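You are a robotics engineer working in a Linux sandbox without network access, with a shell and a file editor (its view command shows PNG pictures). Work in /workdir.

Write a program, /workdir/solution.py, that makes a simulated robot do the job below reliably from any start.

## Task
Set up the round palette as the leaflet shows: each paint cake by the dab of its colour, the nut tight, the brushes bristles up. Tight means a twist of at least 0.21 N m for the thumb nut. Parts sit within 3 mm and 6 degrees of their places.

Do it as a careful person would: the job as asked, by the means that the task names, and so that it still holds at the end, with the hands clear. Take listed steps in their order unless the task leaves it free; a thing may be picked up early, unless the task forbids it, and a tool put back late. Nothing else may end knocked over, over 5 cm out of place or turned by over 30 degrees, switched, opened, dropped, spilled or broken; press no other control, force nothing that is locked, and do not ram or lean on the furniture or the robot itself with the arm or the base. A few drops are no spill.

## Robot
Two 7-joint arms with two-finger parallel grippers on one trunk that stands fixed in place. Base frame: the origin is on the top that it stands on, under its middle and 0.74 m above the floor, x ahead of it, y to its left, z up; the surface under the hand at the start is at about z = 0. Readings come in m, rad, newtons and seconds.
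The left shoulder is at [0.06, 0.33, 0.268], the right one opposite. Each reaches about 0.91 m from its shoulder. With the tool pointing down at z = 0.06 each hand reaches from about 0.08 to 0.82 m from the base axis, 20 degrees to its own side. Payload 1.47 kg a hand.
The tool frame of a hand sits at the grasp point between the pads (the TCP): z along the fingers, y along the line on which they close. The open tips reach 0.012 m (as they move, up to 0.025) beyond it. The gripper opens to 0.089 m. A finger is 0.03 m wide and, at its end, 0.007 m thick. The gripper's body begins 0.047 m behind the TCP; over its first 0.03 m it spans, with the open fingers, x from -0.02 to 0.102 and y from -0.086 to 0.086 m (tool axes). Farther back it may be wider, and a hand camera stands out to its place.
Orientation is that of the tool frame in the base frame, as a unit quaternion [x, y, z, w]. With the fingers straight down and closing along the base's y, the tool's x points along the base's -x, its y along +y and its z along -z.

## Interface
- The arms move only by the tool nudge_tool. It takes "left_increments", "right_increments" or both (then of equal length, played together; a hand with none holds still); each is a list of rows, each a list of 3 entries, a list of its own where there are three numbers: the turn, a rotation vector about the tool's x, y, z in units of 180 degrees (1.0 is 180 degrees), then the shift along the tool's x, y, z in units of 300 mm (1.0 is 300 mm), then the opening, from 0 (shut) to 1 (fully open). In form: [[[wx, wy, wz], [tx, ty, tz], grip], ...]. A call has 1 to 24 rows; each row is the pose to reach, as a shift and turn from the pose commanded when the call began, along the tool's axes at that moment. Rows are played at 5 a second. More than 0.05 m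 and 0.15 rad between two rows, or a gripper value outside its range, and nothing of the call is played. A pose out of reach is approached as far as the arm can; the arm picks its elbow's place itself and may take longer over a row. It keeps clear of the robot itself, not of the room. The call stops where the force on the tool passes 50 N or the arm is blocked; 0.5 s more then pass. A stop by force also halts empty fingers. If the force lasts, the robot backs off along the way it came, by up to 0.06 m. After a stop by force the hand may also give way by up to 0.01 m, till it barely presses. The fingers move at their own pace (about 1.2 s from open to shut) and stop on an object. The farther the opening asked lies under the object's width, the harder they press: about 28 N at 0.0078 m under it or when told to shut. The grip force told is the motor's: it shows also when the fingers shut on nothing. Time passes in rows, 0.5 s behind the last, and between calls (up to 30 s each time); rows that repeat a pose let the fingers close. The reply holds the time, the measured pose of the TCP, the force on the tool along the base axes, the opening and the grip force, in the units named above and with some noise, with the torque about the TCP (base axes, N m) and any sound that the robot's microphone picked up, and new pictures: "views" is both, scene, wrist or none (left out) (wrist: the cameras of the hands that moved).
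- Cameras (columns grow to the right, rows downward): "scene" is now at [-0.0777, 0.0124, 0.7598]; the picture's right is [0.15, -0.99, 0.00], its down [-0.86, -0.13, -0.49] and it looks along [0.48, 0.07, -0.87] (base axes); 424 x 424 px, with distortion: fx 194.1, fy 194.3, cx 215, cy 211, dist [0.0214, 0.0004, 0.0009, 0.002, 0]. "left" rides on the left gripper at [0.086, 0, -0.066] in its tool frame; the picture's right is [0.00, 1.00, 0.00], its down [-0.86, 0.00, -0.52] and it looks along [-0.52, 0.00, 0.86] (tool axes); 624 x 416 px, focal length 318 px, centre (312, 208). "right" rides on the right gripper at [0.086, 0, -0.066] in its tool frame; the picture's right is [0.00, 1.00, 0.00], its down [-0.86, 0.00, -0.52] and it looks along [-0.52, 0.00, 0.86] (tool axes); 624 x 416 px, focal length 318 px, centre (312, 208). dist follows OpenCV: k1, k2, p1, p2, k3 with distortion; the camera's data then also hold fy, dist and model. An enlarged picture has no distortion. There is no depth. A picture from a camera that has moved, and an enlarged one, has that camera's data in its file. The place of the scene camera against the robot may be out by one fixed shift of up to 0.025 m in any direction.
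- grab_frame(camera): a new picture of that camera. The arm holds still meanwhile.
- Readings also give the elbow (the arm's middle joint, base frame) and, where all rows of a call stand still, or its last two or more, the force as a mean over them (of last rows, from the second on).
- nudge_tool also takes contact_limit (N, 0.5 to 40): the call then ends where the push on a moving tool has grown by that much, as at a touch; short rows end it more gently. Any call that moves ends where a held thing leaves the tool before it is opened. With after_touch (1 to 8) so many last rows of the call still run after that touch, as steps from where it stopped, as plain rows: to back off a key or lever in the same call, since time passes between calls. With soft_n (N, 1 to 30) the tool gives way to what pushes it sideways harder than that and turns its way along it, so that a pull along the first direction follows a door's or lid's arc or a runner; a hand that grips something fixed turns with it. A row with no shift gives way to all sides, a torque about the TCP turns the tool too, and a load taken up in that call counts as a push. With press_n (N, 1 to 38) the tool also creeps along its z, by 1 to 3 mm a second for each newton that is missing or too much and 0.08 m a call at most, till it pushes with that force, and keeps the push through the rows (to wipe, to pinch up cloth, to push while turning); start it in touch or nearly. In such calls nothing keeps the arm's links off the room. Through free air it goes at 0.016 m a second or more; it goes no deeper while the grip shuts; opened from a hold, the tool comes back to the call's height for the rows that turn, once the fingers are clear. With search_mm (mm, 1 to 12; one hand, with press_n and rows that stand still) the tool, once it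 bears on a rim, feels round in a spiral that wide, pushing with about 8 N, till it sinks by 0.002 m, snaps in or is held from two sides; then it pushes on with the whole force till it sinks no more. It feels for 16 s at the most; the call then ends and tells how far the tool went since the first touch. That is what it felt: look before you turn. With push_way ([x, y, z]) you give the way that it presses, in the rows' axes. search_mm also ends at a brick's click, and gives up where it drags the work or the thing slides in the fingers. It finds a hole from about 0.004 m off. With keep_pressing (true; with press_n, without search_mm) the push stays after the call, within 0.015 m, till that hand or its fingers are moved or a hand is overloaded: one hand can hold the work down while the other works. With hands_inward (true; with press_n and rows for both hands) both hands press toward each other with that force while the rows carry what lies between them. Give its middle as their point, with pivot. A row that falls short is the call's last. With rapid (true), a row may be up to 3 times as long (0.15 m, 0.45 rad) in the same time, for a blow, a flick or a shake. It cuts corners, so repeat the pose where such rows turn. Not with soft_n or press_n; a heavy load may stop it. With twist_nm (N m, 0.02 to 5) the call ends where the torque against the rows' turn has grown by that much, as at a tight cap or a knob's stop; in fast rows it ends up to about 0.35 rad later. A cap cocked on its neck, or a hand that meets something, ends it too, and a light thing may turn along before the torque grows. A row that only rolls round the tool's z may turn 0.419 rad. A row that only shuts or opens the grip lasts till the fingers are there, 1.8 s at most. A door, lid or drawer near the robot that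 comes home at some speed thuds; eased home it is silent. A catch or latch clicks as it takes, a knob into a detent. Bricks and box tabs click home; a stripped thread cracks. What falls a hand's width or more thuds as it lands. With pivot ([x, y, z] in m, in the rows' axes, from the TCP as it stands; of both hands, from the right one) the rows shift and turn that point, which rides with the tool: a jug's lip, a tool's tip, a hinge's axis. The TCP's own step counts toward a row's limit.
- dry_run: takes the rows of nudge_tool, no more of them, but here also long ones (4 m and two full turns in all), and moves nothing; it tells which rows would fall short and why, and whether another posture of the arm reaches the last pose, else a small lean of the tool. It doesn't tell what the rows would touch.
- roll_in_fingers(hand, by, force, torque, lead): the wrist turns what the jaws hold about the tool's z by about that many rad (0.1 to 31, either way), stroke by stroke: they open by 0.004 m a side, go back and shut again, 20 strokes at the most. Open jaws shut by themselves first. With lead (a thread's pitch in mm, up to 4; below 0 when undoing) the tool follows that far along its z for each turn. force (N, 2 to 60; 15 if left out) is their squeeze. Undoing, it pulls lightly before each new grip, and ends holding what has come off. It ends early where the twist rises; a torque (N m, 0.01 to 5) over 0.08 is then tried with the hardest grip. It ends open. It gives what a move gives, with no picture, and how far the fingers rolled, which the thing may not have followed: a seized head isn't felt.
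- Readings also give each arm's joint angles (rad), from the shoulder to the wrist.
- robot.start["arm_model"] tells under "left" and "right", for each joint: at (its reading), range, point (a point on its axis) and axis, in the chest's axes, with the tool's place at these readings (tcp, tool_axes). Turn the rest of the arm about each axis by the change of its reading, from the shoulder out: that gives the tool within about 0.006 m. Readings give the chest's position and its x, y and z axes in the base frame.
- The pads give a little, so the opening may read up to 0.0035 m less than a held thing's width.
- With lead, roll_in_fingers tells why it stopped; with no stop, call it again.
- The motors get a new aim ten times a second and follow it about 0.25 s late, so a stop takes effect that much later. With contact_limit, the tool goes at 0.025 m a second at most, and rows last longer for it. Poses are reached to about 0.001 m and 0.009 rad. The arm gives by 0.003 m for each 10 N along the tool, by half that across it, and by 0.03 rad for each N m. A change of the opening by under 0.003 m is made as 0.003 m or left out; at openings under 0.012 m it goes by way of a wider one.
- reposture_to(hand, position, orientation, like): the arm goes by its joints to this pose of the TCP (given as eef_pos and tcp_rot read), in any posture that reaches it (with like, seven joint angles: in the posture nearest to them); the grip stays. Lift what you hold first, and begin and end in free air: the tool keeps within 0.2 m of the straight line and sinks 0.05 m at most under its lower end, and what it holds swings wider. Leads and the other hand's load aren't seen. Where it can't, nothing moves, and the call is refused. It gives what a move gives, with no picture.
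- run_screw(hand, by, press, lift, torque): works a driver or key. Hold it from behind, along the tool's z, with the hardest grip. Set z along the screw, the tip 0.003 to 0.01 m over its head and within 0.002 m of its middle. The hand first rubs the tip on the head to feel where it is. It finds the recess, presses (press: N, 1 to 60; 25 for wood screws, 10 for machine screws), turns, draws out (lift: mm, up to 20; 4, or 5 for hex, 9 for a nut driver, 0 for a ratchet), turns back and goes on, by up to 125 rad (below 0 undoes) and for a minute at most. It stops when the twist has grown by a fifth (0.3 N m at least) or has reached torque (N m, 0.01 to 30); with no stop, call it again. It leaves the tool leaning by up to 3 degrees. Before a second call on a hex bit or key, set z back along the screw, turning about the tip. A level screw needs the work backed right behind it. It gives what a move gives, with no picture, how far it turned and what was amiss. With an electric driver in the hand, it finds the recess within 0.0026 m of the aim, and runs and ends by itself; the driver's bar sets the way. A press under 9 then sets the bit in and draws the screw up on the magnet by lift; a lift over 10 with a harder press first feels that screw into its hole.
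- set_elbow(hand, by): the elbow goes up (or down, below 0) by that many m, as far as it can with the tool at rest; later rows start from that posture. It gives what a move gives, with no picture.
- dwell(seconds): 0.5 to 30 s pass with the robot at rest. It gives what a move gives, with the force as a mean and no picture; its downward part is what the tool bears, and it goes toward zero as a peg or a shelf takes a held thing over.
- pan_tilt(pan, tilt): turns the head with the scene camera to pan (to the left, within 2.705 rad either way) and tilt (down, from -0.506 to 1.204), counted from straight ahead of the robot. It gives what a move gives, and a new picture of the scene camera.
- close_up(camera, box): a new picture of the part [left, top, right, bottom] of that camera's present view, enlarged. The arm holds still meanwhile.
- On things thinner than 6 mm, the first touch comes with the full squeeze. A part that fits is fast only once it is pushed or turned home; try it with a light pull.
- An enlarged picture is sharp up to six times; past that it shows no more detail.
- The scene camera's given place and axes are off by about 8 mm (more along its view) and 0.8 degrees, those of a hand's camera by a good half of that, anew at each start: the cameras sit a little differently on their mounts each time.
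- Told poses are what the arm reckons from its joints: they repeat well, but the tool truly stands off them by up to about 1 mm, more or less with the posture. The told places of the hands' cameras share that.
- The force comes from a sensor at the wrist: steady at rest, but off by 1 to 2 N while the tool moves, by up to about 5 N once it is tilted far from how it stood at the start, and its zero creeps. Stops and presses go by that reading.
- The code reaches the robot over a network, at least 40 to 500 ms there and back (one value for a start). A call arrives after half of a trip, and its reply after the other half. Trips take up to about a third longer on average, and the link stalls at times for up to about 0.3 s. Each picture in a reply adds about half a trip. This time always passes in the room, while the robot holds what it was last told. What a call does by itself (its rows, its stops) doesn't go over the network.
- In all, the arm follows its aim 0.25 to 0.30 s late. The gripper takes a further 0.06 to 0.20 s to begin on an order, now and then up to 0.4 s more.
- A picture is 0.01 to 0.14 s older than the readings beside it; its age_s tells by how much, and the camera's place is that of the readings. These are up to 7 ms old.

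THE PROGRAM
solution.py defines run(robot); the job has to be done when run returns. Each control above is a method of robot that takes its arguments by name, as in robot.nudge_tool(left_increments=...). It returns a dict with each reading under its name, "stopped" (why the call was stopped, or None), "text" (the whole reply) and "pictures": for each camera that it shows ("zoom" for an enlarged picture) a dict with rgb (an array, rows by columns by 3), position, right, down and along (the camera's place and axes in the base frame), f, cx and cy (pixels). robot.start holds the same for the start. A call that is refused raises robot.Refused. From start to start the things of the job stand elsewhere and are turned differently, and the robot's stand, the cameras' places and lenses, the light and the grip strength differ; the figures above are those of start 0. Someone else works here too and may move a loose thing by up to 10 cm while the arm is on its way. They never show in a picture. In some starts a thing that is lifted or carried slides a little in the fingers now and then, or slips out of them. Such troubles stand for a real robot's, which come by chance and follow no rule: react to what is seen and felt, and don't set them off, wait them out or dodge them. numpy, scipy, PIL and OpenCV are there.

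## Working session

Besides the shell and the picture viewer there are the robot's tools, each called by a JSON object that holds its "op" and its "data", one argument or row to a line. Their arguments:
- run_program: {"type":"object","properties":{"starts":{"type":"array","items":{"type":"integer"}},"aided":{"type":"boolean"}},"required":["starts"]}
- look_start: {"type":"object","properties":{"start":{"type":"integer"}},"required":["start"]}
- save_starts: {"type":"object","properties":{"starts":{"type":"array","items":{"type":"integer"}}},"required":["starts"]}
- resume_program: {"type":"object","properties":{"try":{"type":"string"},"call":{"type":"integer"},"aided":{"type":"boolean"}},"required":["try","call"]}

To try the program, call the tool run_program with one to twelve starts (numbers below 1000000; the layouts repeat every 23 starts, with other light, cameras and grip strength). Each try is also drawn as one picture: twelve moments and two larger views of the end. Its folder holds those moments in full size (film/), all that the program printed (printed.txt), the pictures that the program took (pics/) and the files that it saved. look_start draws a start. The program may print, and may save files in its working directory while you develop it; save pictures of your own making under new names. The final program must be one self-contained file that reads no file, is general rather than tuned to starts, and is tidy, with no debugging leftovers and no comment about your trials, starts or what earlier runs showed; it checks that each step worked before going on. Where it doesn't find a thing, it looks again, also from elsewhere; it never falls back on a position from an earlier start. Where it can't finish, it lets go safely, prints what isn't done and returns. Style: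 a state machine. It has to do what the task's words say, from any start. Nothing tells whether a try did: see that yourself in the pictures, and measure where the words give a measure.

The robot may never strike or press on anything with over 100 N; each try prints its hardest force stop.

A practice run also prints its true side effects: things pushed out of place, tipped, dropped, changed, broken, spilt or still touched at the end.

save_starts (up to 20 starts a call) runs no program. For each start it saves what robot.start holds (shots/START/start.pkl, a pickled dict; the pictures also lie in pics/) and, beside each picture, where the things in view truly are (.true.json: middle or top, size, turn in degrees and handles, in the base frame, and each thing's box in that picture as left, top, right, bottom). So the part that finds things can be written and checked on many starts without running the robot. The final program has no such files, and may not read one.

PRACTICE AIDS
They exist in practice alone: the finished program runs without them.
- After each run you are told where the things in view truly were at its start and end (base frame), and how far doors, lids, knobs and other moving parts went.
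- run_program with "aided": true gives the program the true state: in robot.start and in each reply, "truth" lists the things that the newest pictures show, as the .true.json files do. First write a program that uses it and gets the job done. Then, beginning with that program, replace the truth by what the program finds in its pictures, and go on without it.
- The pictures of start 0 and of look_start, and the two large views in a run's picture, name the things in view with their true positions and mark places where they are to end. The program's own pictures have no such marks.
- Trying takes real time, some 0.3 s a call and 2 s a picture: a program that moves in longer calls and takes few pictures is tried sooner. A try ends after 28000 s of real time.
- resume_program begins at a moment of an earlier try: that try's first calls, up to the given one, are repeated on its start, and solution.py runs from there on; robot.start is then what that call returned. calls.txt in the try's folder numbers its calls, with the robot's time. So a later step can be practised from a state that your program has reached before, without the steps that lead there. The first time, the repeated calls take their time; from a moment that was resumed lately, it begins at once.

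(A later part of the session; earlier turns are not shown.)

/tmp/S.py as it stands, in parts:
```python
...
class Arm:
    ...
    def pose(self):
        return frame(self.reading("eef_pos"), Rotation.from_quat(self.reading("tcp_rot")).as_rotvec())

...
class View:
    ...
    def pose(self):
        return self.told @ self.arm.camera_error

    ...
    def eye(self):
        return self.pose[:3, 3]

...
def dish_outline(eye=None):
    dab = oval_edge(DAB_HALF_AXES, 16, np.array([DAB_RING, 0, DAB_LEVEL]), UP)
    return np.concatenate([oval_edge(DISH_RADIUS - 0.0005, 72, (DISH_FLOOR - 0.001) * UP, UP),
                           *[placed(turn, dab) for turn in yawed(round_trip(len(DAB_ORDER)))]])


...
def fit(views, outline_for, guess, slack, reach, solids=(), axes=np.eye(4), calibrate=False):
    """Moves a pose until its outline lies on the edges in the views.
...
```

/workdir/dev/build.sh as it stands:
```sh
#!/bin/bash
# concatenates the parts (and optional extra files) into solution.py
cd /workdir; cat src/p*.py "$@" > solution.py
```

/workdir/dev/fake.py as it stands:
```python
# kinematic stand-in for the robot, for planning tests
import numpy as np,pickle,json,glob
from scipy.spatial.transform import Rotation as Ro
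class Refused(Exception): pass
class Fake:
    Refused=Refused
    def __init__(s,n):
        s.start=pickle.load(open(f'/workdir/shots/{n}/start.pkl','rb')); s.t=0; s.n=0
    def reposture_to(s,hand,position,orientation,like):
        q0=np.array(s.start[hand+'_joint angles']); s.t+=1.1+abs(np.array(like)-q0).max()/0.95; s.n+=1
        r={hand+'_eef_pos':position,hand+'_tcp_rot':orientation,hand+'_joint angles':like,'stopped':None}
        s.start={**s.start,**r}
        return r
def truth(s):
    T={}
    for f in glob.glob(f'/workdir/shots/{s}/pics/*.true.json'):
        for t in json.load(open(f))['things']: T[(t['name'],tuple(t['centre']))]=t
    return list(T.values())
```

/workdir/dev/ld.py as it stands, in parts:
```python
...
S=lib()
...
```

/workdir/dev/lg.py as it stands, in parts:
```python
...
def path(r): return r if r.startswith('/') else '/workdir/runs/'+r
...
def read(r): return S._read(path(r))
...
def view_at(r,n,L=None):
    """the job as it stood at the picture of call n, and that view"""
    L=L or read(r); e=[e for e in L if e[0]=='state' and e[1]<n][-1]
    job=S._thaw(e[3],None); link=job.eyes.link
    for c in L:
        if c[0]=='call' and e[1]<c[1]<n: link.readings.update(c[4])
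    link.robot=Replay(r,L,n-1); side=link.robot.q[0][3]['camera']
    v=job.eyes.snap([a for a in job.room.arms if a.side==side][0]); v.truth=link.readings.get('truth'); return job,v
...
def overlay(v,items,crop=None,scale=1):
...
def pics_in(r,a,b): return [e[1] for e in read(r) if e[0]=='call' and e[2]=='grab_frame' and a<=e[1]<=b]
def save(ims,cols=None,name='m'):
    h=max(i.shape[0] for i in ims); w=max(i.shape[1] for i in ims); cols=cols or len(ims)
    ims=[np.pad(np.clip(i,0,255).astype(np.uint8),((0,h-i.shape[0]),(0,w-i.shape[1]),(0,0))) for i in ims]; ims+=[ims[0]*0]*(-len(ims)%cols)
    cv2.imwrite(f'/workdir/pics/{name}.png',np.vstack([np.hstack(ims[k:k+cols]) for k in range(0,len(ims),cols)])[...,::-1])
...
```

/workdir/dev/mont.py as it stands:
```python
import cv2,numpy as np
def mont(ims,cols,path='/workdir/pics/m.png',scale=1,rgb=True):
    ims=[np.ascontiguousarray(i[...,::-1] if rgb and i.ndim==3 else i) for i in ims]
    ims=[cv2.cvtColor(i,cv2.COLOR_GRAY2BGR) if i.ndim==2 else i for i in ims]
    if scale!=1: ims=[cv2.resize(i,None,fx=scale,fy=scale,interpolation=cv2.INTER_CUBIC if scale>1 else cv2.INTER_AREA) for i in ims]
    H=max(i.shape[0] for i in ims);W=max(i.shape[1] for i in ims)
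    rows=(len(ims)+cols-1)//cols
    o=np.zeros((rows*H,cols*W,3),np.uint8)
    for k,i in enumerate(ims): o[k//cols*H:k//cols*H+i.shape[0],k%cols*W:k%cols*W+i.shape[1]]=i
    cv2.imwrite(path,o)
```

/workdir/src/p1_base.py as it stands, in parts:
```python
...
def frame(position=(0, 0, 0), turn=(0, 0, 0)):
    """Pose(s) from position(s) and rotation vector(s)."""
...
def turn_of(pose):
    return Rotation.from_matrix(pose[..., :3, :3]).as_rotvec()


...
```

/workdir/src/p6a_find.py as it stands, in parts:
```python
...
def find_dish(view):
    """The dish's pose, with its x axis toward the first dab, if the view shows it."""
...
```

```bash
cd /workdir; cat src/p9_job.py; cat dev/lg.py
```

```text
# ---------------------------------------------------------------------------------------------
# The job
# ---------------------------------------------------------------------------------------------

SURVEY_SPOTS = np.array([(0.32, 0, 0), (0.55, 0.1, 0), (0.12, 0.1, 0),
                         (0.3, 0.38, 0), (0.55, 0.5, 0), (0.2, 0.68, 0)])       # on the left side
SLIM_OPENING = 0.012
NEARBY = 0.14               # how far from its last place a part is looked for first
GUARD_N, INSERT_N, PULL_N = 5, 8, 3
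MISSES = 4                  # setbacks with a part in the hand, after which it is gripped anew
PATIENCE = 20               # setbacks without progress, after which the job is given up
REVIEWS = 3


class State(Enum):
    SURVEY = auto()
    CHOOSE = auto()
    SEARCH = auto()
    APPROACH = auto()
    GRASP = auto()
    CARRY = auto()
    ALIGN = auto()
    INSERT = auto()
    TIGHTEN = auto()
    RELEASE = auto()
    VERIFY = auto()
    SET_DOWN = auto()
    RECOVER = auto()
    REVIEW = auto()
    FINISH = auto()
    DONE = auto()


class Job:
    """The state machine. Each state is the method of its name, which returns the next state."""

    def __init__(self, robot):
        link = Link(robot)
        self.room = Room([Arm(link, side) for side in ("left", "right")])
        self.eyes = Eyes(link, self.room)
        self.slots = leaflet_slots()
        self.room.parts = [Part(slot.kind, slot.colour) for slot in self.slots if not slot.screwed]
        self.arm = self.room.arms[0]    # the arm at work
        self.slot = self.part = None    # the step in hand
        self.surveyed = False
        self.progress = 0               # the most slots that have been filled so far
        self.setbacks = 0               # since the last progress
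        self.misses = 0                 # setbacks since the part was gripped
        self.reviews = 0

    def run(self):
        state = State.SURVEY
        while state is not State.DONE:
            state = self.step(state)

    def step(self, state):
        try:
            return getattr(self, state.name.lower())()
        except Setback as setback:
            print(f"{state.name.lower()}: {setback}")
            return State.RECOVER

    # -- helpers ------------------------------------------------------------------------------

    def tool_for(self, pose):
        """The tool pose, nearest to the present one, that has the part at pose."""
        arm = self.arm
        return matched(self.part.kind, pose, arm.aim @ arm.hold) @ inverse(arm.hold)

    def over_seat(self, height):
        return self.tool_for(self.room.dish @ self.slot.pose @ frame(height * UP))

    def gap_to_seat(self):
        return (self.arm.pose @ self.arm.hold)[2, 3] - self.slot.pose[2, 3]

    def move(self, goal, **options):
        """A straight move that nothing should stop."""
        stopped = self.arm.glide(goal, **options)
        if stopped:
            raise Setback(f"the {self.arm.side} hand was stopped: {stopped}")

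    def tour(self, arm, spots, distance):
        """Views of those of the spots that the arm can get over, one by one."""
        self.arm, views = arm, []
        arm.set_opening(SLIM_OPENING)
        for spot in spots:
            earlier = [view for view in views if norm(view.middle - spot) < 0.1]
            with suppress(NoWay):
                views.append(self.eyes.look_at(arm, spot, distance, earlier=earlier))
                yield views[-1]

    def sweep(self, arm):
        return self.tour(arm, SURVEY_SPOTS * [1, arm.outward, 1], 0.48)

    def search_views(self):
        """Views round the part's last place, then of the dish, then all over the table."""
        room = self.room
        for pose in (self.part.pose, room.dish):
            if pose is not None:
                spot = pose[:3, 3] * [1, 1, 0]
                arm = min(room.arms, key=lambda arm: norm(arm.shoulder - spot) - 0.1 * (arm is self.arm))
                yield from self.tour(arm, [spot, spot], 0.36)
        for arm in (self.arm, room.other(self.arm)):
            yield from self.sweep(arm)

    def sight_part(self):
        """Looks at the part under the open hand. Returns the tool pose that grips it."""
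        part, expected = self.part, self.part.pose[:3, 3]
        self.eyes.notice([self.eyes.snap(self.arm)], NEARBY, expected)
        if not part.merit or norm(part.pose[:3, 3] - expected) > 0.015:
            raise Setback(f"the {part} is not where it was")
        return self.tool_for(part.pose)

    def line_up_with_holes(self, view):
        """Lays the brush's slot through its holes in the two plates, as these sit now."""
        hole = PLATE_HOLES[norm(PLATE_HOLES[:, :2] - self.slot.pose[:2, 3]).argmin()]
        lower, upper = (slot for slot in self.slots if slot.kind is PLATE)
        seat = self.eyes.seat_of(view, upper.part, upper)
        if seat is not None:
            upper.part.seat = seat
        bottom, top = (apply(slot.part.seat, hole[None])[0] for slot in (lower, upper))
        axis = unit(top - bottom)
        self.slot.pose = aligned(frame(bottom + axis * (BRUSH.height - PLATE.height) / 2), axis)

    def check_load(self):
        if not self.arm.is_gripping():
            raise Setback(f"the {self.part} has left the fingers")

    def lower(self):
        """Lowers the part in its slot until it touches."""
        axis = (self.room.dish @ self.slot.pose)[:3, 2]
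        self.arm.glide(moved(self.arm.aim, -axis * (self.gap_to_seat() + 0.006)),
                       stride=0.01, contact_limit=INSERT_N)

    def is_home(self):
        """Whether the part is far enough in to be let go; the nut has to stand a light pull."""
        self.check_load()
        gap = self.gap_to_seat()
        if self.part.kind is not NUT or gap > NUT.drop:
            return gap <= self.part.kind.drop
        self.arm.press_down(GUARD_N)
        if self.arm.rise(0.004, stride=0.0015, contact_limit=PULL_N) and self.gap_to_seat() < gap + 0.001:
            return True
        self.lower()
        return False

    def let_go(self):
        """Opens the fingers just enough; the part stays where it is."""
        arm, part = self.arm, self.part
        part.pose = arm.pose @ arm.hold
        arm.set_opening(2 * part.kind.radius + RELEASE_PLAY)
        arm.load = None

    def put_down(self):
        """Lowers the load until it touches whatever is below, and lets go."""
        self.arm.rise(-self.arm.lowest() - 0.003, stride=0.02, contact_limit=GUARD_N)
        self.let_go()
        self.part.lose()

    def back_off(self):
        """Gets the hand up into free air; a load that is gone or stuck is given up."""
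        arm = self.arm
        if arm.load and (not arm.is_gripping() or arm.rise(0.015, stride=0.005, contact_limit=INSERT_N)):
            self.let_go()
            self.part.lose()
        if not arm.load and arm.is_gripping():
            arm.set_opening(arm.opening + RELEASE_PLAY)
        if arm.lowest() < CRUISE + BRUSH.height:
            arm.rise(max(CRUISE - arm.lowest(), 0.02), stride=0.02, contact_limit=2 * INSERT_N)

    def enter(self, slot, seat):
        """Notes that the part sits in that slot, at seat."""
        self.part.seat, slot.part = seat, self.part
        self.room.place_dish(self.room.dish)
        self.room.shunned, self.misses = [], 0
        filled = sum(slot.part is not None for slot in self.slots)
        if filled > self.progress:
            self.progress, self.setbacks = filled, 0

    def strike(self, part):
        """Notes that a part is not in its place after all."""
        part.lose()
        for slot in self.slots:
            if slot.part is part:
                slot.part = None

    # -- states -------------------------------------------------------------------------------

    def survey(self):
        """Charts the table, calibrates both cameras on the dish and finds the parts."""
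        room, eyes = self.room, self.eyes
        arms = sorted(room.arms, key=lambda arm: arm.outward * arm.pose[1, 3])
        views = [view for arm in arms for view in self.sweep(arm)]
        if not eyes.spot_dish(views):
            raise Setback("the dish is not to be seen")
        eyes.chart(views)
        for self.arm in reversed(arms):
            views.append(eyes.calibrate(self.arm))
        table = eyes.chart(views)
        eyes.notice(views, 0.4)
        room.clutter = clutter(*table, room.solids())
        self.surveyed = True
        return State.CHOOSE

    def choose(self):
        """Takes up the leaflet's next step."""
        self.slot = next((slot for slot in self.slots if slot.part is None), None)
        if self.slot is None:
            return State.REVIEW
        if self.slot.screwed:
            self.part = self.slots[self.slots.index(self.slot) - 1].part
            return State.TIGHTEN
        self.part = min(filter(self.slot.is_for, self.room.loose()),
                        key=lambda part: (part.merit > 0, part.attempts))
        return State.APPROACH if self.part.merit else State.SEARCH

    def search(self):
        """Looks for a part that is lost; it may turn out to sit in its place."""
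        part, tried = self.part, []
        for view in self.search_views():
            self.eyes.notice([view], 0.4)
            if not part.merit:
                with suppress(NoWay):
                    self.eyes.seek(view, part, tried)
            if part.merit:
                seat = inverse(self.room.dish) @ part.pose
                for slot in self.slots:
                    if slot.part is None and part.seat is None and slot.is_for(part) and slot.holds(seat):
                        self.enter(slot, matched(part.kind, seat, slot.pose))
                return State.CHOOSE
        raise Setback(f"the {part} is not to be found")

    def approach(self):
        """Brings an open hand over the part and looks whether it is still there."""
        room, part, kind = self.room, self.part, self.part.kind
        part.attempts += 1
        choice = (choose_grip(room, part, fitting_holds(kind), partial(place_ways, room, part, self.slot), self.arm)
                  or choose_grip(room, part, spare_holds(kind), partial(lay_ways, room, part), self.arm))
        if choice is None:
            part.lose()
            raise Setback(f"no hand can take the {part}")
        self.arm, self.arm.hold, picks = choice
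        room.make_way_for(self.arm)
        self.arm.set_opening(2 * kind.radius + FINGER_PLAY)
        room.travel_by_any(self.arm, picks)
        self.move(moved(self.sight_part(), min(lift_for(kind, part.pose), 0.05) * UP))
        return State.GRASP

    def grasp(self):
        """Goes down to the part, grips it and lifts it."""
        arm, part, width = self.arm, self.part, 2 * self.part.kind.radius
        goal = self.sight_part()
        self.room.shun(arm, goal)
        if self.room.finger_room(goal[None], arm.opening, part)[0] < 0.001:
            raise Setback(f"there is no room for the fingers at the {part}")
        if norm(goal[:2, 3] - arm.aim[:2, 3]) > 0.001:
            self.move(moved(goal, (arm.aim[2, 3] - goal[2, 3]) * UP))
        stopped = arm.glide(goal, contact_limit=GUARD_N) and arm.pose[2, 3] > goal[2, 3] + 0.002
        if not stopped:
            arm.set_opening(width - SQUEEZE)
        if stopped or not arm.is_gripping() or arm.opening > width + 0.003:
            part.lose()
            raise Setback(f"the fingers have not got the {part}")
        arm.load, self.misses = part, 0
        self.move(moved(goal, lift_for(part.kind, part.pose) * UP), stride=0.02)
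        self.check_load()
        return State.CARRY

    def carry(self):
        """Takes the part over its slot. A hand with a brush cannot see the dish from there."""
        arm, part = self.arm, self.part
        if part.kind is BRUSH or self.misses:
            view = self.eyes.view_dish(arm)
            self.eyes.measure_hold(view)
            if part.kind is BRUSH:
                self.line_up_with_holes(view)
        ways = place_ways(self.room, part, self.slot, arm, arm.hold)
        if not ways:
            return State.SET_DOWN
        self.room.travel_by_any(arm, ways)
        self.check_load()
        return State.ALIGN

    def align(self):
        """Measures the part in the fingers against the dish, from high up and from just above."""
        arm, eyes, kind = self.arm, self.eyes, self.part.kind
        side_view = eyes.view_from_aside(arm) if kind is BRUSH else None
        view = eyes.snap(arm)
        eyes.measure_hold(view, side_view)
        if kind is BRUSH:
            unmoved = side_view is None or eyes.sight_dish(side_view) is not None
        else:
            unmoved = eyes.follow_dish(view)
        if not unmoved and not self.misses:
            raise Setback("the dish is not where it was")
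        if not self.room.descents(arm, self.over_seat(0)[None], self.slot.rise,
                                  2 * kind.radius + RELEASE_PLAY, self.part):
            raise Setback(f"as the {self.part} sits in the fingers, they have no room")
        self.move(self.over_seat(self.slot.mouth + 0.012), stride=0.02, contact_limit=INSERT_N)
        if kind is not BRUSH:
            view = eyes.snap(arm)
            eyes.measure_hold(view)
            eyes.follow_dish(view)
        return State.INSERT

    def insert(self):
        """Lowers the part until it touches; if that is too early, presses and feels for the hole."""
        arm, part = self.arm, self.part
        self.move(self.over_seat(self.slot.mouth + 0.005), stride=0.01, contact_limit=INSERT_N)
        self.lower()
        feel = {"search_mm": 4}
        aids = {BRUSH: [{}, {}, {}], NUT: [feel]}.get(part.kind, [{}, {}, feel, {}])
        while not self.is_home():
            gap = self.gap_to_seat()
            if not aids:
                self.room.shun(arm, self.over_seat(0))
                raise Setback(f"the {part} stopped {gap * 1000:.1f} mm over its seat")
            arm.press_down(INSERT_N, **aids.pop(0))
            if part.kind.drop < self.gap_to_seat() < gap - 0.003:
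                self.lower()
        if self.gap_to_seat() < -0.004:
            raise Setback(f"the {part} has met nothing at its seat")
        return State.RELEASE

    def tighten(self):
        """Grips the nut from straight above and screws it down until it takes the twist."""
        room, nut, hold = self.room, self.part, hold_for(NUT, NUT.grips[0])
        if self.misses:
            self.eyes.view_dish(self.arm)
        if not place_ways(room, nut, self.slot, self.arm, hold):
            self.arm = room.other(self.arm)
        arm, arm.hold = self.arm, hold
        room.make_way_for(arm)
        arm.set_opening(2 * NUT.radius + RELEASE_PLAY)
        room.travel_by_any(arm, place_ways(room, nut, self.slot, arm, hold))
        if not self.eyes.follow_dish(self.eyes.snap(arm)) and not self.misses:
            raise Setback("the dish is not where it was")
        for _ in range(6):
            self.move(self.over_seat(max(nut.seat[2, 3] - self.slot.pose[2, 3], 0)), contact_limit=GUARD_N)
            stopped = arm.roll(20, force=15, torque=TIGHTENING_NM, lead=THREAD_PITCH_MM)["stopped"]
            nut.seat[2, 3] = self.slot.pose[2, 3] + self.gap_to_seat()
            if stopped and "torque" in stopped and self.gap_to_seat() < SEAT_SHIFT:
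                return State.RELEASE
        self.strike(nut)
        raise Setback("the nut does not get tight")

    def release(self):
        self.let_go()
        self.part.pose = self.room.dish @ self.slot.pose
        self.move(self.over_seat(self.slot.rise), stride=0.02)
        return State.VERIFY

    def verify(self):
        """Looks whether the part sits in its slot, from other sides if need be."""
        eyes, part, slot = self.eyes, self.part, self.slot
        views = [] if part.kind is BRUSH else [eyes.snap(self.arm)]
        seat = eyes.seat_of(views[0], part, slot) if views and eyes.follow_dish(views[0]) else None
        outward = unit(self.room.dish[:3, :3] @ slot.pose[:3, 3] * [1, 1, 0])
        while seat is None and len(views) < 3:
            views.append(eyes.view_dish(self.arm, 0.15, views, [unit(outward + UP)]))
            seat = eyes.seat_of(views[-1], part, slot)
        if seat is None:
            self.strike(part)
            raise Setback(f"the {part} does not sit in its place")
        self.enter(slot, seat)
        return State.CHOOSE

    def set_down(self):
        """Lays the load on a free spot, so that it can be gripped anew."""
        self.room.travel_by_any(self.arm, lay_ways(self.room, self.part, self.arm, self.arm.hold))
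        self.put_down()
        return State.RECOVER

    def recover(self):
        """Gets the hand clear after a setback and decides where to go on."""
        self.setbacks += 1
        self.misses += 1
        if self.setbacks > PATIENCE:
            return State.FINISH
        self.back_off()
        if not self.surveyed:
            return State.SURVEY
        if self.arm.load:
            return State.CARRY if self.misses < MISSES else State.SET_DOWN
        return State.CHOOSE

    def review(self):
        """Looks whether the cakes and brushes, which nothing fastens, are all still in place."""
        if self.reviews == REVIEWS:
            return State.FINISH
        self.reviews += 1
        self.arm.set_opening(SLIM_OPENING)
        doubtful, views = [slot for slot in self.slots if slot.kind in (CAKE, BRUSH)], []
        while doubtful and len(views) < 5:
            outward = unit(self.room.dish[:3, :3] @ doubtful[0].pose[:3, 3] * [1, 1, 0])
            views.append(self.eyes.view_dish(self.arm, 0.15, views, [unit(outward + UP)] if views else []))
            doubtful = [slot for slot in doubtful if self.eyes.seat_of(views[-1], slot.part, slot) is None]
        for slot in doubtful:
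            print(f"review: the {slot} does not sit in its place")
            self.strike(slot.part)
        return State.CHOOSE if doubtful else State.FINISH

    def finish(self):
        """Lets go, takes the hands clear and tells what is not done."""
        try:
            if self.arm.load:
                self.put_down()
            self.back_off()
            for arm in (self.arm, self.room.other(self.arm)):
                self.room.park(arm)
        except Setback as setback:
            print(f"finish: {setback}")
        missing = [f"{slot} (tight)" if slot.screwed else str(slot) for slot in self.slots if slot.part is None]
        print("not in place: " + ", ".join(missing) if missing else "the palette is set up")
        return State.DONE


def run(robot):
    Job(robot).run()
# log tools: python3 dev/lg.py RUN [from [to]]
import sys; sys.path[:0]=['/workdir/dev']
from ld import *
import re
exec(open('/workdir/dev/hook.py').read().split('def run(robot)')[0],S.__dict__)
def path(r): return r if r.startswith('/') else '/workdir/runs/'+r
import functools
@functools.cache
def read(r): return S._read(path(r))
import functools
@functools.cache
def picfiles(r):
    ns=[e[1] for e in read(r) if e[0]=='call' and e[2]=='grab_frame']
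    fs=sorted(glob.glob(path(r)+'/pics/*.png'),key=lambda f:int(f.split('/')[-1].split('_')[0]))
    return dict(zip(ns,fs[len(fs)-len(ns):]))
def withpics(r,n,rep):
    rep=dict(rep)
    if rep.get('pictures'):
        rep['pictures']={k:{**v,'rgb':cv2.imread(picfiles(r)[n])[...,::-1]} for k,v in rep['pictures'].items()}
    return rep
class Replay:
    class Refused(Exception): pass
    def __init__(s,r,L,n):
        s.r=r; s.q=[e for e in L if e[0] in('call','refused') and e[1]>n]; s.start=L[0][1]
    def __getattr__(s,name):
        def call(**kw):
            e=s.q.pop(0); assert e[2]==name,(e[1],e[2],name)
            s.n=e[1]
            if e[0]=='refused': raise s.Refused(e[4])
            return withpics(s.r,e[1],e[4])
        return call
def job_at(r,n,L=None,name=None):
    L=L or read(r); e=[e for e in L if e[0]=='state' and e[1]<=n and name in(None,e[2])][-1]
    return S._thaw(e[3],Replay(r,L,e[1])),S.State[e[2]]
def view_at(r,n,L=None):
    """the job as it stood at the picture of call n, and that view"""
    L=L or read(r); e=[e for e in L if e[0]=='state' and e[1]<n][-1]
    job=S._thaw(e[3],None); link=job.eyes.link
    for c in L:
        if c[0]=='call' and e[1]<c[1]<n: link.readings.update(c[4])
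    link.robot=Replay(r,L,n-1); side=link.robot.q[0][3]['camera']
    v=job.eyes.snap([a for a in job.room.arms if a.side==side][0]); v.truth=link.readings.get('truth'); return job,v
def show(r,a=0,b=10**9):
    for e in read(r):
        if e[0]=='start' or not a<=e[1]<=b: continue
        if e[0]=='state': print(f'-- {e[2]} {e[4]} t={e[5]:.0f}')
        elif e[0]=='refused': print(e[1],e[2],'REFUSED',e[4][:150])
        else:
            kw,rep=e[3],e[4]; h=kw.get('hand') or kw.get('camera') or ('left' if 'left_increments' in kw else 'right')
            if e[2]=='grab_frame': print(e[1],'pic',h); continue
            rows=kw.get(h+'_increments'); o={k:(np.round(v,3).tolist()) for k,v in kw.items() if k not in('hand','position','orientation','like',h+'_increments')}
            print(e[1],e[2][:5],h[0],f'{len(rows)}r g{rows[-1][2]*88.8:.1f}' if rows else '',o or '',np.round(np.array(rep[h+'_eef_pos'])*1000,1).tolist(),'F',rep[h+'_wrist_force'],'w',rep[h+'_width'],rep[h+'_gripper_force'],re.sub(r'\(.*?hand\)','',rep['stopped'] or '')[:70])
def overlay(v,items,crop=None,scale=1):
    im=np.clip(v.image,0,255).astype(np.uint8)
    x0,y0,x1,y1=crop or (0,0,*v.size); im=cv2.resize(im[y0:y1,x0:x1],None,fx=scale,fy=scale,interpolation=cv2.INTER_CUBIC)
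    for outline,pose,solids in items:
        t=S.trace(v,outline,pose,0,solids)
        if t:
            for p,s,e in zip(v.pixels(S.apply(pose,t.points)),t.sharp,abs(t.misfit(pose))):
                q=(p-[x0,y0]+.5)*scale-.5; cv2.circle(im,tuple(map(int,q.round())),1,(0,255,0) if s and e<1.2 else (255,0,0) if s else (0,0,255),-1)
    return im

def setbacks(r):
    """(first call, last call, state, slot) of the states that ended in a setback"""
    st=[e for e in read(r) if e[0]=='state']
    return [(a[1]+1,b[1],a[2],a[4]) for a,b in zip(st,st[1:]) if b[2]=='RECOVER']
def pics_in(r,a,b): return [e[1] for e in read(r) if e[0]=='call' and e[2]=='grab_frame' and a<=e[1]<=b]
def save(ims,cols=None,name='m'):
    h=max(i.shape[0] for i in ims); w=max(i.shape[1] for i in ims); cols=cols or len(ims)
    ims=[np.pad(np.clip(i,0,255).astype(np.uint8),((0,h-i.shape[0]),(0,w-i.shape[1]),(0,0))) for i in ims]; ims+=[ims[0]*0]*(-len(ims)%cols)
    cv2.imwrite(f'/workdir/pics/{name}.png',np.vstack([np.hstack(ims[k:k+cols]) for k in range(0,len(ims),cols)])[...,::-1])
if __name__=='__main__': show(sys.argv[1],*map(int,sys.argv[2:]))
```

```bash
cd /workdir; echo "dict(setbacks=4, stop_after=1)" > dev/opt.txt; bash dev/build.sh dev/hook.py; python3 -c "import solution"
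```

```text
(no output)
```

{"op": "run_program", "data": {
  "starts": [23,34],
  "aided": true
}}

```text
start 23: the program ran to its end; ended at 143 s after 74 calls; force stops 0; side effects: none; picture: runs/023_start23/film.png
truly, at the start (base frame, m): palette dish middle [0.388, 0.033, 0.05], turned -98.0 degrees; yellow paint cake middle [0.39, 0.241, 0.01], turned 20.0 degrees; orange paint cake middle [0.125, 0.108, 0.01], turned -143.0 degrees; red paint cake middle [0.234, -0.248, 0.01], turned 59.0 degrees; pink paint cake middle [0.324, -0.257, 0.01], turned -90.0 degrees; purple paint cake middle [0.489, -0.209, 0.01], turned -101.0 degrees; blue paint cake middle [0.288, -0.182, 0.01], turned -101.0 degrees; teal paint cake middle [0.375, 0.304, 0.01], turned 174.0 degrees; green paint cake middle [0.189, -0.081, 0.01], turned -164.0 degrees; beige paint cake middle [0.201, 0.273, 0.01], turned -155.0 degrees; brown paint cake middle [0.283, 0.315, 0.01], turned -99.0 degrees; grey paint cake middle [0.36, -0.165, 0.01], turned -113.0 degrees; black paint cake middle [0.196, 0.174, 0.01], turned -94.0 degrees; brush plate middle [0.571, 0.357, 0.007], turned -165.0 degrees; brush plate middle [0.489, 0.334, 0.007], turned -82.0 degrees; spacer sleeve middle [0.418, -0.185, 0.025], turned 86.0 degrees
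truly, at the end (base frame, m): palette dish middle [0.388, 0.033, 0.05], turned -98.0 degrees; yellow paint cake middle [0.39, 0.241, 0.01], turned 20.0 degrees; orange paint cake middle [0.125, 0.108, 0.01], turned -143.0 degrees; red paint cake middle [0.234, -0.248, 0.01], turned 59.0 degrees; pink paint cake middle [0.375, -0.062, 0.022], turned 3.0 degrees; purple paint cake middle [0.489, -0.209, 0.01], turned -101.0 degrees; blue paint cake middle [0.288, -0.182, 0.01], turned -101.0 degrees; teal paint cake middle [0.375, 0.304, 0.01], turned 174.0 degrees; green paint cake middle [0.189, -0.081, 0.01], turned -164.0 degrees; beige paint cake middle [0.201, 0.273, 0.01], turned -155.0 degrees; brown paint cake middle [0.283, 0.315, 0.01], turned -99.0 degrees; grey paint cake middle [0.36, -0.165, 0.01], turned -113.0 degrees; black paint cake middle [0.196, 0.174, 0.01], turned -94.0 degrees; brush plate middle [0.571, 0.357, 0.007], turned -165.0 degrees; brush plate middle [0.489, 0.334, 0.007], turned -82.0 degrees; spacer sleeve middle [0.418, -0.185, 0.025], turned 86.0 degrees
calls 74 sim 143 real 142 cpu 26

start 34: the program ran to its end; ended at 531 s after 337 calls; force stops 0; side effects: none; picture: runs/023_start34/film.png
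truly, at the start (base frame, m): palette dish middle [0.35, -0.22, 0.05], turned -90.0 degrees; yellow paint cake middle [0.37, -0.024, 0.01], turned -95.0 degrees; orange paint cake middle [0.19, -0.046, 0.01], turned -104.0 degrees; pink paint cake middle [0.284, -0.457, 0.01], turned 163.0 degrees; purple paint cake middle [0.496, -0.413, 0.01], turned -98.0 degrees; blue paint cake middle [0.316, -0.393, 0.01], turned 178.0 degrees; teal paint cake middle [0.394, 0.091, 0.01], turned 75.0 degrees; green paint cake middle [0.168, -0.327, 0.01], turned 5.0 degrees; beige paint cake middle [0.089, -0.082, 0.01], turned -63.0 degrees; brown paint cake middle [0.193, 0.034, 0.01], turned -93.0 degrees; grey paint cake middle [0.419, -0.437, 0.01], turned -79.0 degrees; black paint cake middle [0.297, -0.015, 0.01], turned -70.0 degrees; brush plate middle [0.458, -0.023, 0.007], turned -104.0 degrees; brush plate middle [0.522, 0.078, 0.007], turned 178.0 degrees; spacer sleeve middle [0.522, -0.575, 0.025], turned 92.0 degrees; class brush middle [0.325, 0.204, 0.018], turned -99.0 degrees
truly, at the end (base frame, m): palette dish middle [0.35, -0.22, 0.05], turned -90.0 degrees; yellow paint cake middle [0.37, -0.024, 0.01], turned -95.0 degrees; orange paint cake middle [0.19, -0.046, 0.01], turned -104.0 degrees; red paint cake middle [0.165, -0.411, 0.01], turned -17.0 degrees; pink paint cake middle [0.284, -0.457, 0.01], turned 163.0 degrees; purple paint cake middle [0.496, -0.413, 0.01], turned -98.0 degrees; blue paint cake middle [0.316, -0.393, 0.01], turned 178.0 degrees; teal paint cake middle [0.394, 0.091, 0.01], turned 75.0 degrees; green paint cake middle [0.168, -0.327, 0.01], turned 5.0 degrees; beige paint cake middle [0.089, -0.082, 0.01],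 turned -63.0 degrees; brown paint cake middle [0.193, 0.034, 0.01], turned -93.0 degrees; grey paint cake middle [0.419, -0.437, 0.01], turned -79.0 degrees; black paint cake middle [0.297, -0.015, 0.01], turned -70.0 degrees; brush plate middle [0.458, -0.023, 0.007], turned -104.0 degrees; brush plate middle [0.522, 0.078, 0.007], turned 178.0 degrees; spacer sleeve middle [0.522, -0.575, 0.025], turned 92.0 degrees
survey: the left camera's views of the dish do not agree
survey: the left camera's views of the dish do not agree
survey: the left camera's views of the dish do not agree
survey: the left camera's views of the dish do not agree
DEV STOP
calls 337 sim 531 real 457 cpu 44
```

```bash
cd /workdir; cat dev/ld.py; python3 dev/lg.py 023_start34 0 100 | cut -c1-170
```

```text
import sys,pickle,glob,types,numpy as np,cv2,importlib.util
sys.path[:0]=['/workdir/dev']
from mont import mont
import fake
np.set_printoptions(precision=4,suppress=True,linewidth=220)
def lib():
    m=types.ModuleType('S'); sys.modules['S']=m
    src=''.join(open(f).read() for f in sorted(glob.glob('/workdir/src/p*.py')))
    open('/tmp/S.py','w').write(src); exec(compile(src,'/tmp/S.py','exec'),m.__dict__); return m
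S=lib()
def mkview(e,arm):
    arm.pose=e['tool']; t=e['told']
    v=S.View(arm,dict(position=t[:3,3],right=t[:3,0],down=t[:3,1],along=t[:3,2],f=e['focal'],cx=e['centre'][0]+.5,cy=e['centre'][1]+.5,rgb=e['rgb']),e['blockers'][34:])
    v.rgb=e['rgb']; v.name=e['name']; v.truth=e.get('truth'); v.e=e; return v
class A:
    def __init__(s,side): s.side=side; s.camera_error=np.eye(4); s.load=None; s.opening=0.012; s.mat_tint=None
def load(path):
    L=pickle.load(open(path+'/log.pkl','rb')); arms={h:A(h) for h in('left','right')}
    return [mkview(e,arms[e['side']]) for e in L if 'rgb' in e],arms
def survey(n): return load(glob.glob(f'/workdir/runs/01[12]_start{n}')[0])
def truth(vs):
    T={}
    for v in vs:
        for t in v.truth or []: T[(t['name'],tuple(t['centre']))]=t
    return list(T.values())
def calibrated(n):
    vs,arms=survey(n); R=[S.find_dish(v) for v in vs]
    for side,arm in arms.items():
        V=[v for v,r in zip(vs,R) if r is not None and v.arm is arm]; g=[r for v,r in zip(vs,R) if r is not None and v.arm is arm][0]
        f=S.fit(V,S.dish_outline,g,S.ON_A_LEVEL,0.012,calibrate=True); f=S.fit(V,S.dish_outline,f.pose,S.ON_A_LEVEL,0.003,calibrate=True)
    return vs,arms,f.pose
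def draw(v,outline_for,pose,half=None,scale=3,solids=()):
    t=S.trace(v,outline_for,pose,0,solids); c=v.pixels(pose[:3,3]); 
    if t is None: return np.zeros((10,10,3),np.uint8)
    px=v.pixels(S.apply(pose,t.points)); half=half or int(abs(px-c).max()+8)
    M=np.array([[scale,0,-(c[0]-half)*scale],[0,scale,-(c[1]-half)*scale]],float)
    im=np.clip(cv2.warpAffine(v.image,M,(int(2*half*scale),)*2,flags=cv2.INTER_CUBIC),0,255).astype(np.uint8)
    m=abs(t.misfit(pose))
    for p,s,e in zip(px,t.sharp,m):
        q=(M@[*p,1]).round().astype(int); cv2.circle(im,tuple(map(int,q)),1,(0,255,0) if s and e<1 else (255,0,0) if s else (0,0,255),-1)
    return im
-- SURVEY None t=0
1 nudge l 1r g12.0  [456.4, -77.9, 276.2] F [0.0, 0.0, -0.1] w 0.0115 0.2 
2 repos r   [230.4, -659.9, 370.2] F [0.2, 0.0, -0.3] w 0.0889 0.0 
3 repos l   [410.5, 65.2, 378.7] F [1.6, 1.1, -0.1] w 0.0115 0.0 
4 pic left
5 repos l   [515.3, 206.2, 378.4] F [0.0, 0.0, -1.6] w 0.0115 0.0 
6 pic left
7 repos l   [210.0, 165.8, 377.9] F [1.9, 1.2, 0.2] w 0.0115 0.0 
8 pic left
9 repos l   [266.5, 484.8, 378.2] F [0.0, 0.0, -1.6] w 0.0115 0.0 
10 pic left
11 repos l   [460.1, 565.2, 378.3] F [-0.9, -0.8, -1.9] w 0.0115 0.1 
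12 pic left
13 repos l   [110.2, 745.7, 378.2] F [-0.9, -0.9, -2.1] w 0.0115 0.0 
14 pic left
15 nudge r 1r g12.0  [229.3, -660.1, 369.8] F [-0.2, 0.3, -0.6] w 0.0115 0.0 
16 repos l   [228.9, 660.6, 369.5] F [0.1, 0.0, -0.1] w 0.0115 0.1 
17 repos r   [311.8, -158.0, 486.7] F [0.5, 0.0, -0.2] w 0.0115 0.1 
18 repos r   [230.4, -65.6, 378.6] F [0.5, 0.4, -0.3] w 0.0115 0.0 
19 pic right
20 repos r   [439.1, -100.8, 378.1] F [0.1, 0.0, -0.5] w 0.0115 0.1 
21 pic right
22 repos r   [154.0, -75.4, 392.0] F [0.2, -0.3, -0.7] w 0.0115 0.0 
23 pic right
24 repos r   [265.7, -274.6, 378.9] F [-0.3, 0.8, -0.1] w 0.0115 0.0 
25 pic right
26 repos r   [515.6, -393.8, 378.5] F [0.4, 0.4, -0.4] w 0.0115 0.1 
27 pic right
28 repos r   [235.0, -573.4, 378.7] F [0.1, 0.1, -0.4] w 0.0115 0.1 
29 pic right
30 repos r   [374.6, -239.1, 345.1] F [0.7, 0.0, -0.5] w 0.0115 0.1 
31 pic right
32 repos r   [449.1, -154.4, 115.6] F [0.1, -0.4, -0.3] w 0.0115 0.1 
33 pic right
34 repos r   [459.6, -223.3, 242.4] F [0.2, -0.1, -0.4] w 0.0115 0.0 
35 repos r   [333.8, -281.0, 137.4] F [0.2, -0.2, 0.0] w 0.0115 0.0 
36 pic right
37 repos r   [328.6, -297.9, 247.0] F [0.2, -0.1, -0.6] w 0.0115 0.1 
38 repos r   [312.8, -346.3, 132.8] F [0.5, 0.0, 0.0] w 0.0115 0.1 
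39 pic right
40 repos r   [305.7, -228.6, 246.8] F [0.2, 0.2, -0.6] w 0.0115 0.0 
41 repos r   [303.9, -189.2, 137.1] F [0.1, 0.2, -0.1] w 0.0115 0.1 
42 pic right
43 repos r   [384.0, -296.6, 244.7] F [0.4, 0.0, -0.1] w 0.0115 0.1 
44 repos r   [228.7, -659.7, 369.8] F [0.3, 0.3, 0.0] w 0.0115 0.1 
45 repos l   [355.3, 550.2, 346.3] F [0.2, -0.2, -0.6] w 0.0115 0.0 
46 repos l   [412.8, -22.5, 275.1] F [1.4, 0.6, -1.5] w 0.0115 0.0 
47 pic left
48 repos l   [325.5, -201.1, 167.6] F [-0.5, -0.2, -0.2] w 0.0115 0.0 
49 pic left
50 repos l   [312.1, -106.9, 351.9] F [0.8, 0.3, 0.4] w 0.0115 0.1 
51 repos l   [399.0, -185.1, 137.5] F [1.7, 0.9, 0.8] w 0.0115 0.0 
52 pic left
53 repos l   [384.5, -205.4, 244.8] F [-0.7, -0.6, -2.1] w 0.0115 0.0 
54 repos l   [311.0, -97.6, 133.4] F [-0.3, -0.4, -2.8] w 0.0115 0.1 
55 pic left
56 repos l   [308.8, -136.9, 204.8] F [-0.2, -0.6, -2.2] w 0.0115 0.1 
57 repos l   [301.9, -255.8, 215.4] F [-0.1, -0.1, -0.3] w 0.0115 0.1 
58 pic left
59 repos l   [428.7, -15.3, 274.8] F [0.9, 0.6, -1.5] w 0.0115 0.1 
60 pic left
61 repos l   [340.0, -195.0, 166.8] F [-0.1, -0.2, -0.4] w 0.0115 0.0 
62 pic left
63 repos l   [324.4, -100.7, 352.8] F [0.8, 0.5, 0.2] w 0.0115 0.1 
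64 repos l   [413.7, -178.0, 137.1] F [1.1, 1.1, 0.3] w 0.0115 0.0 
65 pic left
66 repos l   [321.8, -82.7, 245.9] F [0.6, 0.8, -0.4] w 0.0115 0.1 
67 repos l   [260.4, -136.4, 132.8] F [-1.7, -1.2, -3.1] w 0.0115 0.0 
68 pic left
69 repos l   [299.8, -228.4, 433.3] F [-1.6, -1.3, -3.5] w 0.0115 0.0 
70 repos l   [316.6, -247.7, 137.0] F [-0.8, -0.5, -0.6] w 0.0115 0.1 
71 pic left
72 repos l   [312.5, -189.5, 221.6] F [-0.4, -0.4, -0.5] w 0.0115 0.1 
73 repos l   [300.3, -15.6, 274.3] F [-0.5, -0.6, -2.9] w 0.0115 0.1 
74 pic left
75 repos l   [334.5, -213.3, 166.7] F [0.0, 0.1, -0.6] w 0.0115 0.1 
76 pic left
77 repos l   [322.5, -109.1, 352.5] F [0.6, 0.2, 0.2] w 0.0115 0.0 
78 repos l   [413.3, -177.3, 137.6] F [1.0, 1.1, 0.3] w 0.0115 0.0 
79 pic left
80 repos l   [426.9, -167.2, 185.8] F [1.6, 0.9, 0.0] w 0.0115 0.0 
81 repos l   [469.0, -137.2, 133.2] F [2.3, 1.6, -0.1] w 0.0115 0.0 
82 pic left
83 repos l   [316.1, -177.6, 337.3] F [-0.9, -0.6, -1.4] w 0.0115 0.0 
84 repos l   [316.5, -177.8, 137.2] F [-0.8, -0.7, -1.3] w 0.0115 0.0 
85 pic left
-- RECOVER None t=142
86 nudge l 1r g12.0 {'contact_limit': 16} [316.2, -178.1, 157.5] F [-0.6, -0.5, -1.7] w 0.0115 0.1 
-- SURVEY None t=144
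87 nudge l 1r g12.0  [316.3, -177.8, 157.0] F [-0.6, -0.6, -1.8] w 0.0115 0.0 
88 repos l   [354.7, 106.4, 378.4] F [1.0, 0.3, -1.1] w 0.0115 0.0 
89 pic left
90 repos l   [514.8, 205.4, 378.2] F [-0.2, -0.4, -1.4] w 0.0115 0.1 
91 pic left
92 repos l   [209.8, 165.7, 377.8] F [1.8, 0.9, 0.2] w 0.0115 0.1 
93 pic left
94 repos l   [265.9, 485.2, 378.8] F [-0.1, 0.0, -1.6] w 0.0115 0.0 
95 pic left
96 repos l   [461.3, 565.3, 379.0] F [-1.2, -1.3, -1.4] w 0.0115 0.0 
97 pic left
98 repos l   [109.5, 744.7, 378.9] F [-0.5, -0.9, -2.1] w 0.0115 0.2 
99 pic left
100 nudge r 1r g12.0  [229.9, -659.4, 369.6] F [0.1, 0.2, -0.5] w 0.0115 0.0 
```

```bash
cd /workdir; cat > /tmp/t1.py <<'E'
import sys; sys.path[:0]=['/workdir/dev']
from lg import *
r='023_start34'
ims=[]
for ns in ([47,49,52,55,58],[31,33,36,39,42]):
    vs=[view_at(r,n)[1] for n in ns]
    for v in vs: v.arm=vs[0].arm
    ds=[S.find_dish(v) for v in vs]
    print([None if d is None else d[:3,3] for d in ds])
    g=[d for d in ds if d is not None][-1]
    a=vs[0].arm; a.camera_error=np.eye(4)
    f=S.fit(vs,S.dish_outline,g,S.ON_A_LEVEL,0.012,calibrate=True); print(f.support,f.pose[:3,3],a.camera_error[:3,3],S.turn_of(a.camera_error))
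    f=S.fit(vs,S.dish_outline,f.pose,S.ON_A_LEVEL,0.003,calibrate=True); print(f.support,f.pose[:3,3],a.camera_error[:3,3],S.turn_of(a.camera_error))
    if ns[0]==47: ims+=[overlay(v,[(S.dish_outline,f.pose,())]) for v in vs]
save(ims,3)
E
python3 /tmp/t1.py
```

```text
[array([ 0.365 , -0.2126,  0.    ]), None, None, None, None]
0.3839516824849008 [ 0.3621 -0.2131 -0.    ] [-0.0058 -0.0065  0.0031] [-0.0163  0.017   0.0262]
0.3940714908456844 [ 0.3611 -0.2131 -0.    ] [-0.0055 -0.0065  0.0031] [-0.0158  0.0185  0.023 ]
[array([ 0.3515, -0.2206,  0.    ]), array([ 0.3465, -0.224 ,  0.    ]), None, array([ 0.3524, -0.2144,  0.    ]), None]
0.8777173913043478 [ 0.3509 -0.2202 -0.    ] [ 0.0007  0.0025 -0.0078] [-0.0029 -0.0012 -0.0005]
0.8754512635379061 [ 0.3509 -0.2202 -0.    ] [ 0.0007  0.0024 -0.0079] [-0.0032 -0.0012 -0.0009]
```

View /workdir/pics/m.png

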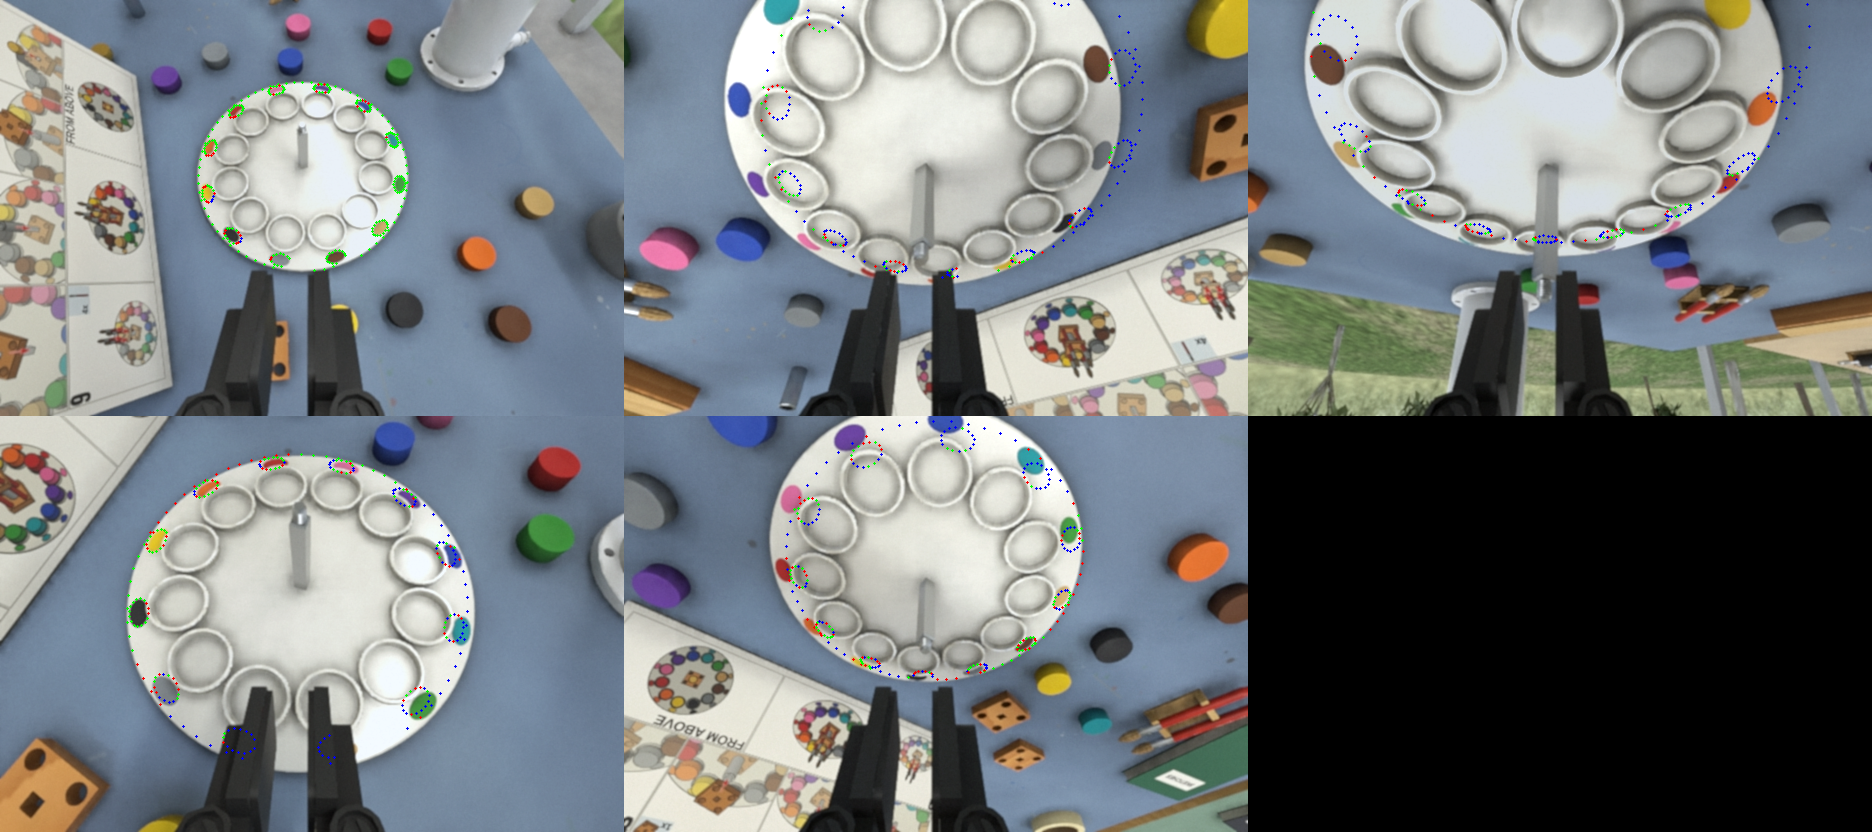

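```bash
cd /workdir; cat > /tmp/t1.py <<'E'
import sys; sys.path[:0]=['/workdir/dev']
from lg import *
import time
rng=np.random.default_rng(0)
def rim(eye=None): return S.dish_outline()[:72]
def calib(vs,g,stages):
    a=vs[0].arm; a.camera_error=np.eye(4)
    for o,reach in stages:
        f=S.fit(vs,o,g,S.ON_A_LEVEL,reach,calibrate=True); g=f.pose
    return f
sets=[]
for r in ('023_start34','023_start23'):
    ps=pics_in(r,0,60); 
    L=read(r); cams={e[1]:e[3]['camera'] for e in L if e[0]=='call' and e[2]=='grab_frame'}
    ps=[n for n in cams][12:22]
    for ns in (ps[:5],ps[5:]):
        vs=[view_at(r,n)[1] for n in ns]
        for v in vs: v.arm=vs[0].arm
        sets.append(vs)
for vs in sets:
    g=[d for d in map(S.find_dish,vs) if d is not None][-1]
    f=calib(vs,g,[(rim,0.03),(S.dish_outline,0.008),(S.dish_outline,0.003)]); a=vs[0].arm
    print(round(f.support,2),f.pose[:3,3],a.camera_error[:3,3],S.turn_of(a.camera_error))
    good=[v.pose for v in vs]; truth=f.pose
    res=[]
    for k in range(12):
        e=S.frame(rng.normal(0,[.004,.004,.008]),rng.normal(0,.012,3))
        for v,p in zip(vs,good): v.told=p@e
        a.camera_error=np.eye(4)
        ds=[d for d in map(S.find_dish,vs) if d is not None]
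        if not ds: res.append('none'); continue
        out=[]
        for st in ([(S.dish_outline,0.012),(S.dish_outline,0.003)],[(rim,0.03),(S.dish_outline,0.008),(S.dish_outline,0.003)],[(rim,0.04),(rim,0.015),(S.dish_outline,0.006)]):
            f=calib(vs,ds[-1],st); out.append(f'{f.support:.2f}')
        res.append(f'{len(ds)}:'+'/'.join(out))
    print('   ',*res)
E
time python3 /tmp/t1.py
```

```text
0.45 [ 0.3508 -0.2202  0.0003] [ 0.001   0.0023 -0.0084] [-0.0036 -0.002  -0.0022]
    4:0.88/0.87/0.87 3:0.44/0.87/0.44 1:0.42/0.47/0.46 4:0.88/0.87/0.87 3:0.88/0.87/0.68 4:0.88/0.87/0.46 3:0.43/0.87/0.87 3:0.47/0.46/0.43 3:0.45/0.87/0.87 4:0.41/0.87/0.87 none 1:0.37/0.87/0.87
0.83 [ 0.351  -0.2202  0.0002] [ 0.0055 -0.0056  0.0095] [ 0.0083  0.0128 -0.0045]
    none 2:0.50/0.42/0.83 4:0.84/0.42/0.41 2:0.52/0.83/0.83 1:0.83/0.83/0.80 4:0.83/0.83/0.45 2:0.48/0.56/0.83 2:0.83/0.83/0.44 2:0.83/0.83/0.83 2:0.47/0.83/0.83 4:0.83/0.84/0.40 4:0.84/0.42/0.83
0.47 [0.3874 0.0336 0.0002] [ 0.0029  0.0005 -0.0126] [-0.0126 -0.0012  0.0029]
    none 2:0.88/0.88/0.87 2:0.48/0.88/0.88 1:0.88/0.88/0.50 4:0.55/0.88/0.46 none 3:0.88/0.88/0.88 3:0.52/0.46/0.87 4:0.88/0.88/0.88 2:0.51/0.88/0.88 3:0.88/0.88/0.88 2:0.88/0.88/0.88
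0.88 [ 0.3878  0.0312 -0.    ] [-0.0018  0.0036  0.0055] [ 0.0031 -0.0061  0.0069]
    2:0.35/0.46/0.47 4:0.88/0.88/0.49 2:0.88/0.88/0.88 none 5:0.42/0.88/0.45 1:0.47/0.88/0.88 1:0.88/0.88/0.88 1:0.44/0.47/0.46 1:0.48/0.88/0.49 1:0.45/0.47/0.43 4:0.43/0.47/0.45 none
real	0m35.303s
user	1m2.210s
sys	0m0.117s
```

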